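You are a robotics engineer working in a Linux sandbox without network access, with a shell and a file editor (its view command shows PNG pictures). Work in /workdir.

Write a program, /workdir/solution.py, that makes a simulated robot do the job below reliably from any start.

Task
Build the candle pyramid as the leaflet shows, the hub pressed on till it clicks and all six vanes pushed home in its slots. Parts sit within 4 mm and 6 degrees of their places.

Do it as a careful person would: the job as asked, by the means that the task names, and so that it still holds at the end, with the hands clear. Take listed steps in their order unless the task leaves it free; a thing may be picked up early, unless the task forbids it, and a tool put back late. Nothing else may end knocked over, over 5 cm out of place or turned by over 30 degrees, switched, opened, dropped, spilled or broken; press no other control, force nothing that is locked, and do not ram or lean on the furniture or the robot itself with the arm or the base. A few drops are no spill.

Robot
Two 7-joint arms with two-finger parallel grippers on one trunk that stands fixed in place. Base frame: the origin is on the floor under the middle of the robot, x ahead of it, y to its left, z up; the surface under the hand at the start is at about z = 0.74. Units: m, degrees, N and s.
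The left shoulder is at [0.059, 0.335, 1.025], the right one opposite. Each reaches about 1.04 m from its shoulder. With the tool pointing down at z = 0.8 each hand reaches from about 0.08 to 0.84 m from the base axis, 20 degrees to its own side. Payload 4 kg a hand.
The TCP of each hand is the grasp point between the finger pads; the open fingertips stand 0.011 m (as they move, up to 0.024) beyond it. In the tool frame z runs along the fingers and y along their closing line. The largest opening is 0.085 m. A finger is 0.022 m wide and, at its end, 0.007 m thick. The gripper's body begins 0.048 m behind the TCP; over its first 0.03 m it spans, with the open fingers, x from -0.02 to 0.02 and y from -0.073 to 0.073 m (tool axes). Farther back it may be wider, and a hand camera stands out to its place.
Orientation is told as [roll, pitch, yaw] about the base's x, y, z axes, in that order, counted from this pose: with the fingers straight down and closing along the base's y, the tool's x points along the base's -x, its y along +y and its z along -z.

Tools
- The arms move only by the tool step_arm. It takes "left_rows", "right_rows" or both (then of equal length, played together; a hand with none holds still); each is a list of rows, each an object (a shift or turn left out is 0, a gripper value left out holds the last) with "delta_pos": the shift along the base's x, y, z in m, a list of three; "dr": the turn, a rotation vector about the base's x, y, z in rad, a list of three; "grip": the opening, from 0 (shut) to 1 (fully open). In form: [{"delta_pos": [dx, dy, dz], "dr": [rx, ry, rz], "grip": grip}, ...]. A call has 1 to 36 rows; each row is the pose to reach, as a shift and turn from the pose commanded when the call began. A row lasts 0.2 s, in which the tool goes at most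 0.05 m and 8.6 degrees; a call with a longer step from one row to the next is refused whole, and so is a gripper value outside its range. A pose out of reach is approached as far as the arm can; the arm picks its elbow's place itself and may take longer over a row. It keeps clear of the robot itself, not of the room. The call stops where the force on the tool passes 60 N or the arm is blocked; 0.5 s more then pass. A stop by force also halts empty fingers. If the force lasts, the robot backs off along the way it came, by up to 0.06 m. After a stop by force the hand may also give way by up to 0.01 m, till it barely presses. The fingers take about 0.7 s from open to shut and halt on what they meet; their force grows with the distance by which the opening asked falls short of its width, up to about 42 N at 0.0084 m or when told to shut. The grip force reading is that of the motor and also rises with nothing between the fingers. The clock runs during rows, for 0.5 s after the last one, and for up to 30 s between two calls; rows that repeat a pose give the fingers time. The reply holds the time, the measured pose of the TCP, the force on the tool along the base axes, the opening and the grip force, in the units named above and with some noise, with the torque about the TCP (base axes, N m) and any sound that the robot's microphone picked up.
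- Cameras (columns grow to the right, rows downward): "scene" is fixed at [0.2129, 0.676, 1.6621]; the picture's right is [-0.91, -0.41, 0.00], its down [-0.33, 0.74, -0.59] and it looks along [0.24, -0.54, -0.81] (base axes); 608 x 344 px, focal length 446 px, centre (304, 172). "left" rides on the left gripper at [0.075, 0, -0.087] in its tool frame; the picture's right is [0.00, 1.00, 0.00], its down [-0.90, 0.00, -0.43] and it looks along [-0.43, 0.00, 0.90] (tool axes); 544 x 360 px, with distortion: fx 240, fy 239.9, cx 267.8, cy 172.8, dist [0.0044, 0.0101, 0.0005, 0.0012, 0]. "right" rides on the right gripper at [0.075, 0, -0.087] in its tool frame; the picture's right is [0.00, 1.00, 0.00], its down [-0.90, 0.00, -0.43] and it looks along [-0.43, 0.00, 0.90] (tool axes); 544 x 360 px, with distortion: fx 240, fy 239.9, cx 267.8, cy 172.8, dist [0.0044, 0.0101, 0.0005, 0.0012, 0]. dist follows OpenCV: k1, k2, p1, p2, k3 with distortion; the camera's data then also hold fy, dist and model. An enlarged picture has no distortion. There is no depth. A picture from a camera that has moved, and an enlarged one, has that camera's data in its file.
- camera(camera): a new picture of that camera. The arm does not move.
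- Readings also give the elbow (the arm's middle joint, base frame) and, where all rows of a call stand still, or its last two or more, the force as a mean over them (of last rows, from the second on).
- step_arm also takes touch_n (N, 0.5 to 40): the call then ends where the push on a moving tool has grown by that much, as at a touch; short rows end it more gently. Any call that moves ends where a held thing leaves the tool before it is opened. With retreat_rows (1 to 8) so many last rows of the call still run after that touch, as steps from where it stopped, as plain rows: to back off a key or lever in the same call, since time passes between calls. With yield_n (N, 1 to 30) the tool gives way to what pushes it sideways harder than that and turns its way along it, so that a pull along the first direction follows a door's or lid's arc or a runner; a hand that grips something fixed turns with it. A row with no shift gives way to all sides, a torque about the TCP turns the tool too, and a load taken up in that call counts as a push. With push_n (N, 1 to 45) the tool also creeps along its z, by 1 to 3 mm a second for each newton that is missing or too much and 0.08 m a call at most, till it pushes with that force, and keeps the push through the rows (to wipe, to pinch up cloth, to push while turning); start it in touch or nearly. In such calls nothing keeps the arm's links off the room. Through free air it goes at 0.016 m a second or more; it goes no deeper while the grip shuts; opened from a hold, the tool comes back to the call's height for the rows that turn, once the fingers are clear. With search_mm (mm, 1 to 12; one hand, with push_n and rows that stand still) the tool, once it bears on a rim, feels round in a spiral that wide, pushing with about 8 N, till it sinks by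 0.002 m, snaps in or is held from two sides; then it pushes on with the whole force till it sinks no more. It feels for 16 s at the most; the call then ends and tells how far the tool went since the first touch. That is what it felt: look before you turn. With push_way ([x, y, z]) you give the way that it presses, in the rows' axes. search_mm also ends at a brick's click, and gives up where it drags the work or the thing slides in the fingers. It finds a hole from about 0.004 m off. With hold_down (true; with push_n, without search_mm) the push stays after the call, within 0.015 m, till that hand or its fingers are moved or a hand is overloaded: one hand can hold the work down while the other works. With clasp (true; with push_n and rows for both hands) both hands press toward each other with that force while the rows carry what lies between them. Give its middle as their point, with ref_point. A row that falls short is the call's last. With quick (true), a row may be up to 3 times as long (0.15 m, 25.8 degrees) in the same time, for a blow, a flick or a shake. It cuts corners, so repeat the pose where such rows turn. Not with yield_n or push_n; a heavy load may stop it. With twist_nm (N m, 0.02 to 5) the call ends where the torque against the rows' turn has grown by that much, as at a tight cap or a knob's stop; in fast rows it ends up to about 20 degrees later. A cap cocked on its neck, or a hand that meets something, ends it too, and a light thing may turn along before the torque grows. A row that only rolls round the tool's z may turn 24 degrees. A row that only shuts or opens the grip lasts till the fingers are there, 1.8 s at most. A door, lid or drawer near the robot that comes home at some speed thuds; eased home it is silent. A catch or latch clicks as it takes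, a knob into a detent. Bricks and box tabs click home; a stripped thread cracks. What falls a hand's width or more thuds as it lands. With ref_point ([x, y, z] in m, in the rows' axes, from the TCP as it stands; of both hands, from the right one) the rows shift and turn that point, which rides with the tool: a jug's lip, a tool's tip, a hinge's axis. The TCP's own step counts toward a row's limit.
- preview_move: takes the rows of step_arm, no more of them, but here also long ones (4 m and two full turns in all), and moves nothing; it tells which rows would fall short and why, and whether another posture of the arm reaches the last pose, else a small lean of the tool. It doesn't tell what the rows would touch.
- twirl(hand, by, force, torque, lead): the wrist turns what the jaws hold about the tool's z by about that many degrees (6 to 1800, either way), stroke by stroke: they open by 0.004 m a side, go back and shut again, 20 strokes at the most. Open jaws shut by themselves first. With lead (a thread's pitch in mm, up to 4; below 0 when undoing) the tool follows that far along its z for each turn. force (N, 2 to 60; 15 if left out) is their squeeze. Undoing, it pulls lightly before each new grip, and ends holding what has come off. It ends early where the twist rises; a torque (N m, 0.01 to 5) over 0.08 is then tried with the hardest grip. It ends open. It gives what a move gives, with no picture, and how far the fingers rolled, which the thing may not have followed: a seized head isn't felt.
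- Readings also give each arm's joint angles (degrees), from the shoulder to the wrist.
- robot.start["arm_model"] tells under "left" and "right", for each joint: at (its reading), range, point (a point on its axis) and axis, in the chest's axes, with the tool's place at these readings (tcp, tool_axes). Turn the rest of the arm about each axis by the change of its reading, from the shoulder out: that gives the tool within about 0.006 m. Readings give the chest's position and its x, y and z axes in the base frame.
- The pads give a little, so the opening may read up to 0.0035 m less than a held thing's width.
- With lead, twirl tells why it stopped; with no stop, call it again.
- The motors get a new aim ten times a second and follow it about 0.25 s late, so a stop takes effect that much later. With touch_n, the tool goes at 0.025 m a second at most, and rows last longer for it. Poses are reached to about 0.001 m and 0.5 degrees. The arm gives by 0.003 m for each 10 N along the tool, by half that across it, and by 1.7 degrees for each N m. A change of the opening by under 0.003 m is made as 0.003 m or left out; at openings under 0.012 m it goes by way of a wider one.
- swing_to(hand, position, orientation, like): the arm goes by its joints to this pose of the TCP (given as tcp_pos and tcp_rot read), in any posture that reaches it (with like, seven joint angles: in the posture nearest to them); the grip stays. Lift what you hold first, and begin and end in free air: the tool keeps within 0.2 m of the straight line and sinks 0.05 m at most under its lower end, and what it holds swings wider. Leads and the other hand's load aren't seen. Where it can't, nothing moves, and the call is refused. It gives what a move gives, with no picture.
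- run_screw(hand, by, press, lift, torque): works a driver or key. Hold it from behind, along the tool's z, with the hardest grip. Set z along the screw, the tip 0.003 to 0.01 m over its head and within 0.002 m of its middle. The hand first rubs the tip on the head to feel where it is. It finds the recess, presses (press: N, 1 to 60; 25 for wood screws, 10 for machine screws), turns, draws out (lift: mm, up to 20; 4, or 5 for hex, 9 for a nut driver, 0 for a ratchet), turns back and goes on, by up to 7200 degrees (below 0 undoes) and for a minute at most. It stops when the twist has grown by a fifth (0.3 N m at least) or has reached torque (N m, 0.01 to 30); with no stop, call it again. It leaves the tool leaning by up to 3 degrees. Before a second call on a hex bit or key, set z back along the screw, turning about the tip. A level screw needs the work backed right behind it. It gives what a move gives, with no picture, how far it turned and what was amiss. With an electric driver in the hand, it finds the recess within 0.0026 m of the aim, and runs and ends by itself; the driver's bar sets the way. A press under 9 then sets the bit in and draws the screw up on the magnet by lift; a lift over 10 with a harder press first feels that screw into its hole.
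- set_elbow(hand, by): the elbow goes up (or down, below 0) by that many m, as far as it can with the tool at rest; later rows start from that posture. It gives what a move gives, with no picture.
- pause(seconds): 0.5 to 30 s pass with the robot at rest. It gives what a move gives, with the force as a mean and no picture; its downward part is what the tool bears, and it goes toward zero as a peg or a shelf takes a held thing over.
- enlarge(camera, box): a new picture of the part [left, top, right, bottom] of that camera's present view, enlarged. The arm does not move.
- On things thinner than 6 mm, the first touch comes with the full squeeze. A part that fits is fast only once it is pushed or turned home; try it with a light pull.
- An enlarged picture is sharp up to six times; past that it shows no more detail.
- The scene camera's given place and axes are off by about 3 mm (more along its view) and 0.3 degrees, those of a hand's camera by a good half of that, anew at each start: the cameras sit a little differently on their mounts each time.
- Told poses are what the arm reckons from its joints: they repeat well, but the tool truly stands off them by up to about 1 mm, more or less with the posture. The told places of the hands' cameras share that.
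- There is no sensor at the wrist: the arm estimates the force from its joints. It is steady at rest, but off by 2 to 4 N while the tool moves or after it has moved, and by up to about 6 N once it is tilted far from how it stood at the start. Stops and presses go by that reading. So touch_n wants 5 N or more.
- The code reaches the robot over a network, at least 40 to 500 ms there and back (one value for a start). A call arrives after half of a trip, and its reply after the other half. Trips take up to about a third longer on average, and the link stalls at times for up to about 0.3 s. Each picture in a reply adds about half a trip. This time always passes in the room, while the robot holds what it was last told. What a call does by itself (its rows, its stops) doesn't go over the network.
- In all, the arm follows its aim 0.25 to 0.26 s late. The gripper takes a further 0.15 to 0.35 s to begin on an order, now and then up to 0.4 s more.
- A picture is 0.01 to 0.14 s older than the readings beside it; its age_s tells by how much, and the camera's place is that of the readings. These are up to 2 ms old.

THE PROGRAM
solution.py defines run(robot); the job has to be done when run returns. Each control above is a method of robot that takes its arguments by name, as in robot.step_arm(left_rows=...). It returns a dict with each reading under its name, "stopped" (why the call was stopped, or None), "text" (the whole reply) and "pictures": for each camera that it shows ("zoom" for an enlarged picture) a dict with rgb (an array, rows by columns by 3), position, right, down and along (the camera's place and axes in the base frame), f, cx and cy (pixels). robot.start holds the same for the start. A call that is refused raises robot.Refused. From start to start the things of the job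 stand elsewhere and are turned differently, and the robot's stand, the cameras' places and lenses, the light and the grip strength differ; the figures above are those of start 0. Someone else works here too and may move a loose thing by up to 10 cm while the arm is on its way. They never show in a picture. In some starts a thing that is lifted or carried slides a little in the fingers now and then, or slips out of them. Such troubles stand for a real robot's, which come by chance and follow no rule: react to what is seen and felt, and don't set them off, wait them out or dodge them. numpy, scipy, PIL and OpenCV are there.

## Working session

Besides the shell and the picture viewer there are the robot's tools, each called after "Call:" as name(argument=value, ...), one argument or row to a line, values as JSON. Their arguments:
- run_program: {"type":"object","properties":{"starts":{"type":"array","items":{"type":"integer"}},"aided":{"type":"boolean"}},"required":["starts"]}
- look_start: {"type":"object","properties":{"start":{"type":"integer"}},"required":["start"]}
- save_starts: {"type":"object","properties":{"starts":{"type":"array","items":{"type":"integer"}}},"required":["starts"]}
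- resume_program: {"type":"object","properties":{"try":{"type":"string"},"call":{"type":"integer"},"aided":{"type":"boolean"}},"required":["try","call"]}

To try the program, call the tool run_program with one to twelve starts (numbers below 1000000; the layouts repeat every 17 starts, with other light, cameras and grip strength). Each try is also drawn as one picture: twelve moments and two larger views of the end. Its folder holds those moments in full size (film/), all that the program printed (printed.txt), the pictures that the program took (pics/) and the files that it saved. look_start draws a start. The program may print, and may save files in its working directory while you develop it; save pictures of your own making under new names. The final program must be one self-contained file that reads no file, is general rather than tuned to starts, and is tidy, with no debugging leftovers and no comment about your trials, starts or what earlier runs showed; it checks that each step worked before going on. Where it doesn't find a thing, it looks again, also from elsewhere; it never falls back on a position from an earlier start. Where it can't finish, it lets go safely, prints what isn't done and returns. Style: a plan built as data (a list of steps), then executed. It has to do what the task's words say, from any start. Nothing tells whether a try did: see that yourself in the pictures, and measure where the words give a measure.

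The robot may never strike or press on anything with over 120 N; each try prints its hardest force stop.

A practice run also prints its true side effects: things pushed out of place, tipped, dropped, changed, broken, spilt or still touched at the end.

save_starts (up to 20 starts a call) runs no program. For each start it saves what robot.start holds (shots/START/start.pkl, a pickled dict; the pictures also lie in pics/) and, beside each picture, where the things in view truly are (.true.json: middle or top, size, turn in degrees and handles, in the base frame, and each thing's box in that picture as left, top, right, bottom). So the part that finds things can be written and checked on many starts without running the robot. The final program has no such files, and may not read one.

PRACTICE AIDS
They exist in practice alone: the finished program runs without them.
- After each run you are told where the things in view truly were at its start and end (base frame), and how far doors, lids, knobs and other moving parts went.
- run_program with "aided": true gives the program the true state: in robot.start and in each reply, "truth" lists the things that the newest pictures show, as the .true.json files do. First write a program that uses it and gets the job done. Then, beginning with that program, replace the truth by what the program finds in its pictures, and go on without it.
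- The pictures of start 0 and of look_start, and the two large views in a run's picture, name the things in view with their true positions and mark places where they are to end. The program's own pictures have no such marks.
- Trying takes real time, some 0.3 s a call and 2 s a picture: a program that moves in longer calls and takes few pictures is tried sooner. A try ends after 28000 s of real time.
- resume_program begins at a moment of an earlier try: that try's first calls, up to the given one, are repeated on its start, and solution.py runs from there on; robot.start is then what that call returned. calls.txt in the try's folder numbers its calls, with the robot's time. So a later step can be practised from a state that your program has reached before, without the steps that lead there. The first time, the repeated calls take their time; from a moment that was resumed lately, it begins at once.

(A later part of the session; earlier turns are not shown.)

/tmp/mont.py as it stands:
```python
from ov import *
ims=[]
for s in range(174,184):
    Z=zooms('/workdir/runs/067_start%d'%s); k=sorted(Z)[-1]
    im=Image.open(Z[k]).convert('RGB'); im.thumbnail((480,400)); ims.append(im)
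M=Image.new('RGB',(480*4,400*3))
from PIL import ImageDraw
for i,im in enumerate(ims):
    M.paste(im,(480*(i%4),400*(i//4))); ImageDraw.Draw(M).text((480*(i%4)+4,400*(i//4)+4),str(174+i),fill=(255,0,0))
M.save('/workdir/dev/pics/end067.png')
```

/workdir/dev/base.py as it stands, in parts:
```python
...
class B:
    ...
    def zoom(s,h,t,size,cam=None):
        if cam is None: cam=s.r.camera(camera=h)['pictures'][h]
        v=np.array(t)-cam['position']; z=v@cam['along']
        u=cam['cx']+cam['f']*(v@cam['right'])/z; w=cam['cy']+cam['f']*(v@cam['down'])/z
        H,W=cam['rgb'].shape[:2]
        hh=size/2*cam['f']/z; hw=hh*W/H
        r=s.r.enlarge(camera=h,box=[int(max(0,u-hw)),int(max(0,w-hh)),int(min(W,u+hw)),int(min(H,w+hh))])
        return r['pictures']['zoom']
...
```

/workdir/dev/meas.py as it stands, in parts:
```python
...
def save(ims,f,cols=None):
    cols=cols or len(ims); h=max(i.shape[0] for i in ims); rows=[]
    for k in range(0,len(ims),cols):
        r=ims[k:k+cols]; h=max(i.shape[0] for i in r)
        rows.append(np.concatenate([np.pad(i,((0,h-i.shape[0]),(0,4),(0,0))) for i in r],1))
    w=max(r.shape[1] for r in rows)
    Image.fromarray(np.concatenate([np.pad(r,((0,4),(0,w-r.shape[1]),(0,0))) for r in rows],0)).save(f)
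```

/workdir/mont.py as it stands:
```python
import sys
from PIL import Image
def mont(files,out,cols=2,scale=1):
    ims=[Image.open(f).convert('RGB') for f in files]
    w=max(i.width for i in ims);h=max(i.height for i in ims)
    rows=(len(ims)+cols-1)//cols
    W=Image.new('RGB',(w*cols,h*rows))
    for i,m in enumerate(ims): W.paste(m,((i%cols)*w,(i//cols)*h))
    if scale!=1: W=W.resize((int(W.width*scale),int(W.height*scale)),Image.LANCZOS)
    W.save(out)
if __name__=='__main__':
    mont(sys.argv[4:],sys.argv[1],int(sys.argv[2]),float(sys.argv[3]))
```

```bash
cd /workdir/dev; cp /tmp/mont.py mont067.py; python3 mont067.py; sed -n 2140,2165p ../solution.py; for s in 174 175 176 177 178 179 180 181 182 183; do echo $s $(ls ../runs/067_start$s/pics | grep -c "zoom.*png") $(awk '{print $4}' ../runs/067_start$s/calls.txt | sort | uniq -c | tr '\n' ' '); done; cat zs.py
```

```text
    def lower(self, arm, step, seat, feel):
        """Lowers the held part into its seat, and tells whether it got there.

        If told to feel, it feels round for the seat, and is content with a part that has entered and can sink by itself.
        """
        tool = self.seat_pose(step, seat) @ inverse(arm.grip)
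        if not (self.thread(arm, tool) if step.kind == "cross" else self.steer(arm, moved(tool, UP * (step.depth + 0.004)), touch_n=10)):
            return False
        self.heard = ""
        self.slide(arm, moved(tool, UP * (-0.006 if step.pushes else 0.0005)), stride=0.003, touch_n=8)
        self.check_hold(arm)
        entered = (TENON * MM if step.kind == "cross" else step.depth) - 0.005
        if feel and (arm.pose - tool)[2, 3] > entered:
            self.step({arm: [arm.pose] * 8}, push_n=10, push_way=[0, 0, -1], search_mm=3)
        if (arm.pose - tool)[2, 3] > (entered if feel else min(entered, 0.006)):
            return False
        place = arm.pose
        for force in step.pushes:
            self.step({arm: [moved(place, UP * (arm.pose - place)[2, 3])] * 8}, push_n=force, push_way=[0, 0, -1])
            if "snap" in self.heard if step.kind == "hub" else (arm.pose - tool)[2, 3] < 0.001:
                break
        self.slide(arm, moved(place, UP * (arm.pose - place)[2, 3]))
        if step.kind == "hub" and "snap" not in self.heard:
            self.flaws.append("the hub's click")
        return feel or step.kind == "hub" or (arm.pose - tool)[2, 3] < 0.0035

174 193 193 enlarge 697 step_arm 6 swing_to
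175 171 171 enlarge 634 step_arm 4 swing_to
176 177 177 enlarge 695 step_arm 6 swing_to
177 168 168 enlarge 630 step_arm 6 swing_to
178 193 193 enlarge 737 step_arm 5 swing_to
179 189 189 enlarge 761 step_arm 6 swing_to
180 186 186 enlarge 735 step_arm 6 swing_to
181 181 181 enlarge 692 step_arm 5 swing_to
182 191 191 enlarge 737 step_arm 4 swing_to
183 183 183 enlarge 699 step_arm 6 swing_to
"""zs.py RUN FROM TO [cols scale]: montage of the enlarged pictures between two calls"""
from ov import *
Z=zooms('/workdir/runs/'+sys.argv[1]); ks=[k for k in Z if int(sys.argv[2])<=k<=int(sys.argv[3])]; cols=int(sys.argv[4]) if len(sys.argv)>4 else 4; sc=float(sys.argv[5]) if len(sys.argv)>5 else .5
ims=[]
for k in ks:
    im=cv2.resize(np.array(Image.open(Z[k]).convert('RGB')),None,fx=sc,fy=sc,interpolation=cv2.INTER_AREA); cv2.putText(im,str(k),(4,16),0,.55,(255,0,255),2); ims.append(im)
save(ims,'/workdir/pics/m.png',cols); print(ks)
Traceback (most recent call last):
  File "/workdir/dev/mont067.py", line 10, in <module>
    M.save('/workdir/dev/pics/end067.png')
    ~~~~~~^^^^^^^^^^^^^^^^^^^^^^^^^^^^^^^^
    fp = builtins.open(filename, "w+b")
FileNotFoundError: [Errno 2] No such file or directory: '/workdir/dev/pics/end067.png'
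```

View /workdir/dev/pics/end067.png

```text
The path /workdir/dev/pics/end067.png does not exist. Please provide a valid path.
```

```bash
cd /workdir/dev; sed -i 's#/workdir/dev/pics/#/workdir/pics/#' mont067.py; python3 mont067.py; python3 - <<'EOF'
from PIL import Image, ImageDraw
import glob
for name,ss in (('a',(174,176,179,180)),):
    M=Image.new('RGB',(330*6,230*8))
    for r,s in enumerate(ss):
        for i,f in enumerate(sorted(glob.glob('/workdir/runs/067_start%d/film/*.png'%s))):
            im=Image.open(f).convert('RGB'); im.thumbnail((330,230)); p=(330*(i%6),230*(2*r+i//6)); M.paste(im,p); ImageDraw.Draw(M).text((p[0]+3,p[1]+3),'%d %s'%(s,f.split('/')[-1]),fill=(255,0,0))
    M.save('/workdir/pics/film067%s.png'%name)
EOF
```

```text
(no output)
```

View /workdir/pics/end067.png

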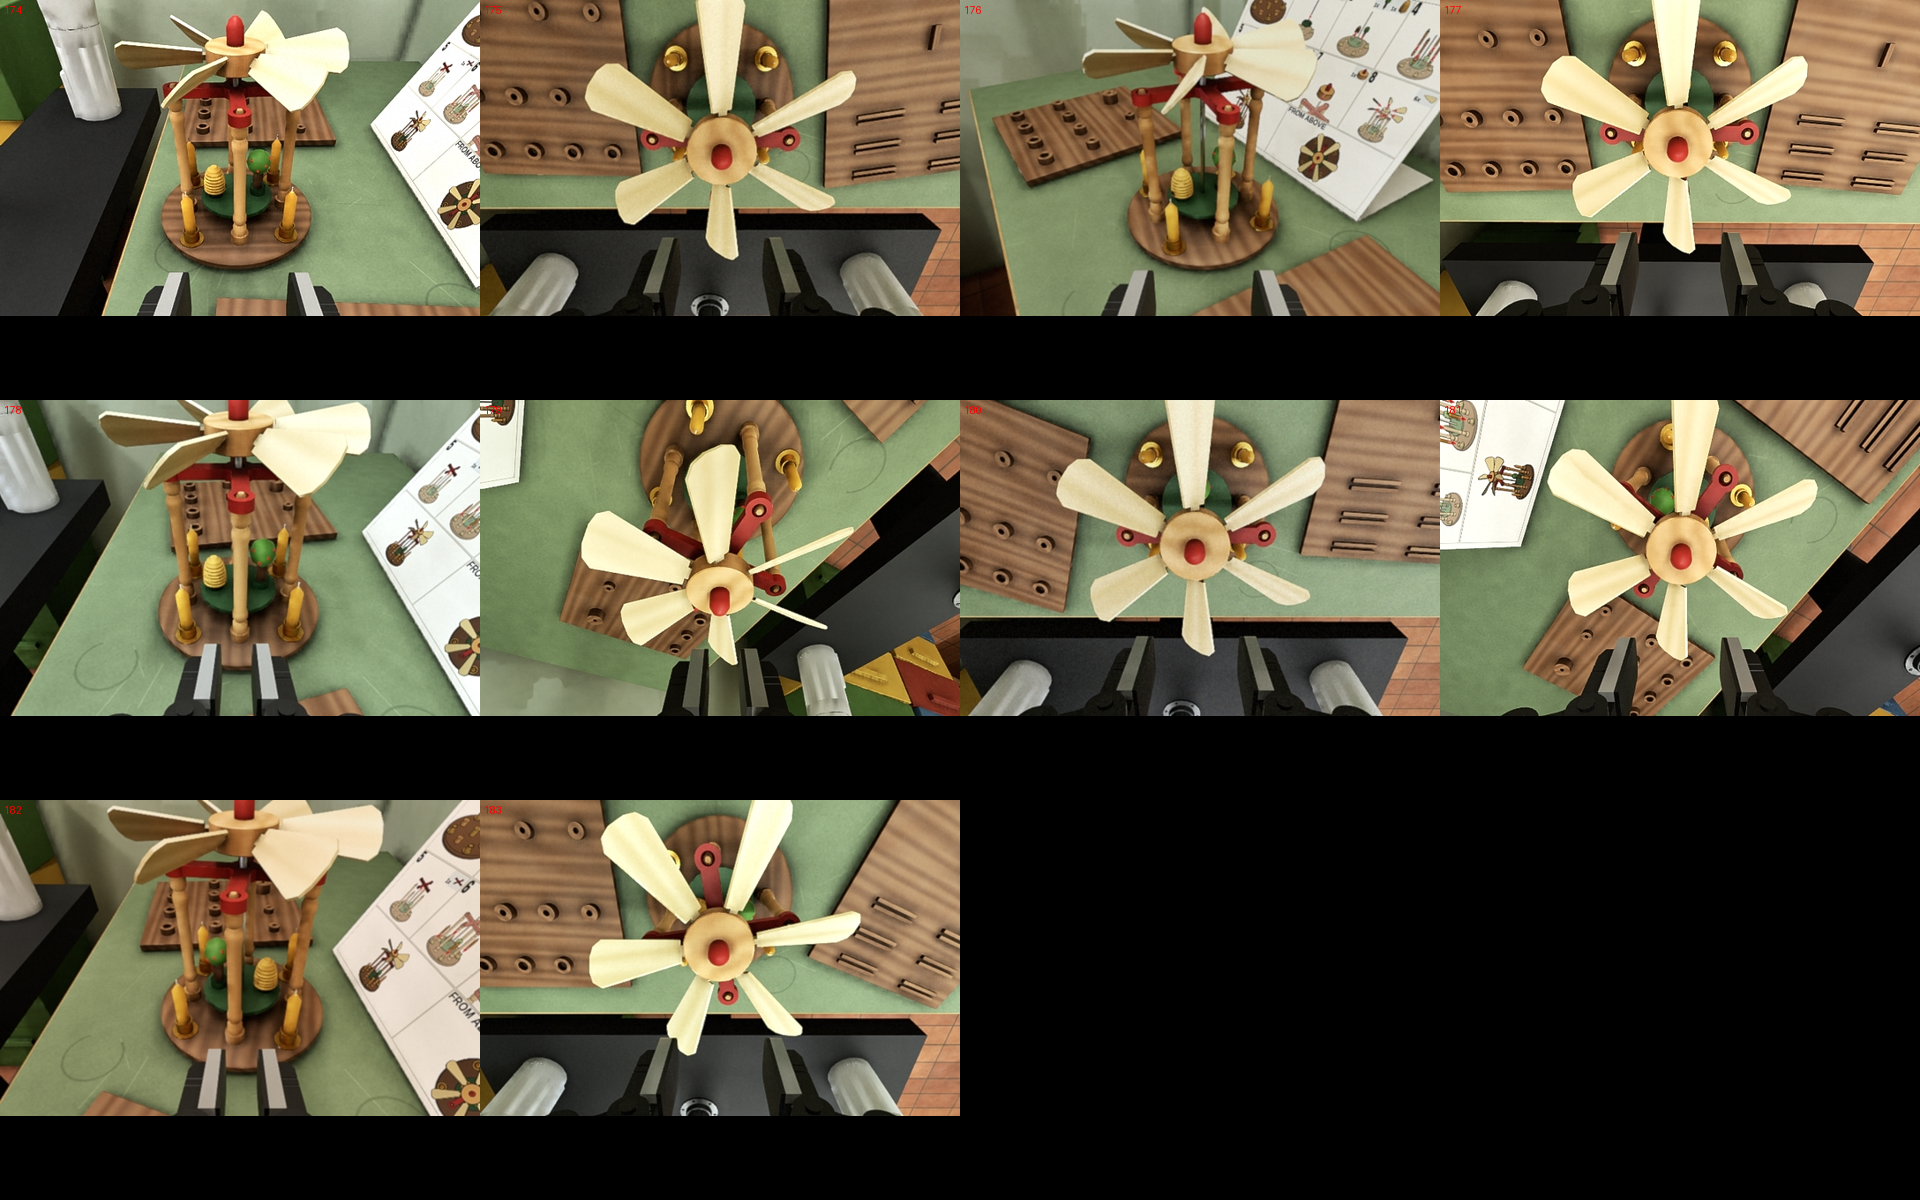

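View /workdir/pics/film067a.png

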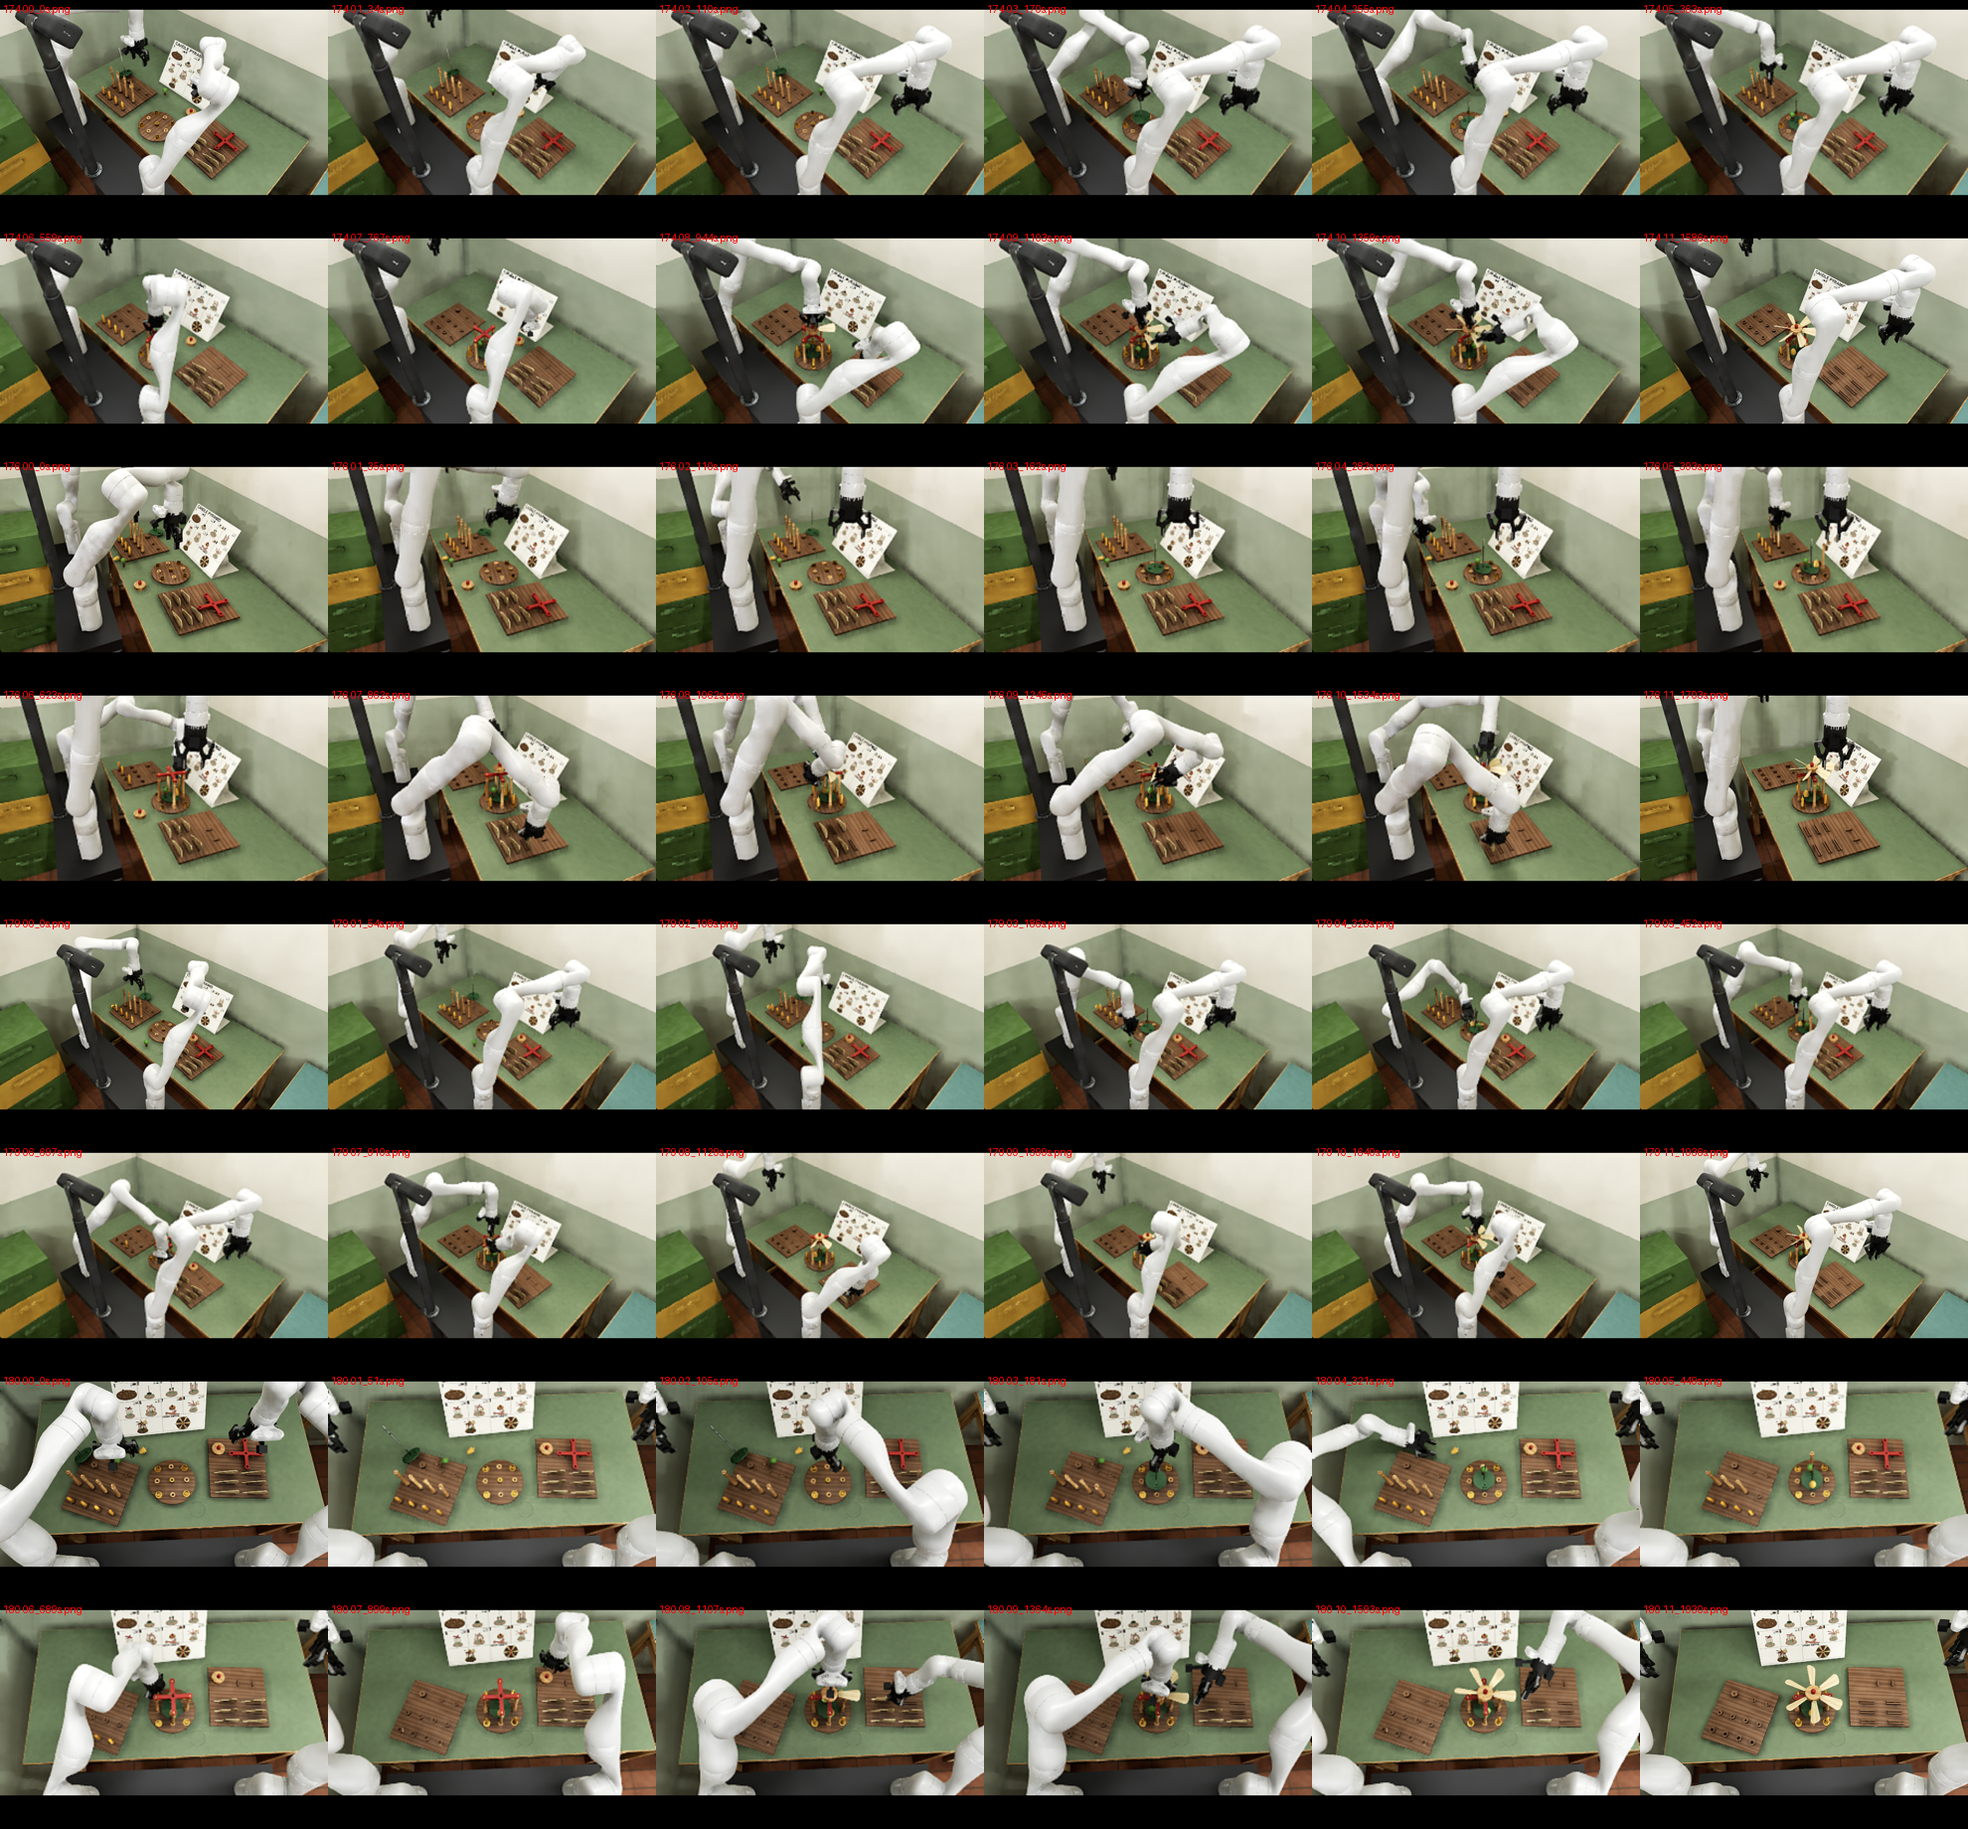

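```bash
cd /workdir; cmp solution.py runs/067_start174/solution.py && echo "same as tested"; grep -nE "^(import|from) " solution.py; grep -nE "open\(|pickle|\.load|\.save|imwrite|truth|print\(|note\(|TODO|debug|trial|start [0-9]" solution.py; head -12 solution.py
```

```text
same as tested
8:import collections
9:import contextlib
10:import copy
11:import itertools
13:import cv2
14:import numpy as np
15:from scipy.spatial.distance import cdist
16:from scipy.spatial.transform import Rotation
2494:    def is_open(self, step):
2573:        print(f"Given up: {trouble}.")
2589:        print("Not done:", ", ".join([f"{count} x {kind}" for kind, count in left.items()] + flaws))
"""Builds the candle pyramid in the order of its leaflet.

Every part has a shape model. Parts are found by colour in the pictures of the hand cameras and
measured by fitting the edges of their models to enlarged pictures. Grasps and arm paths are chosen
against a collision model of all that was seen, and every step is checked by feel and by sight.
Lengths are in metres and angles in degrees, but the shape tables are in millimetres.
"""
import collections
import contextlib
import copy
import itertools
```

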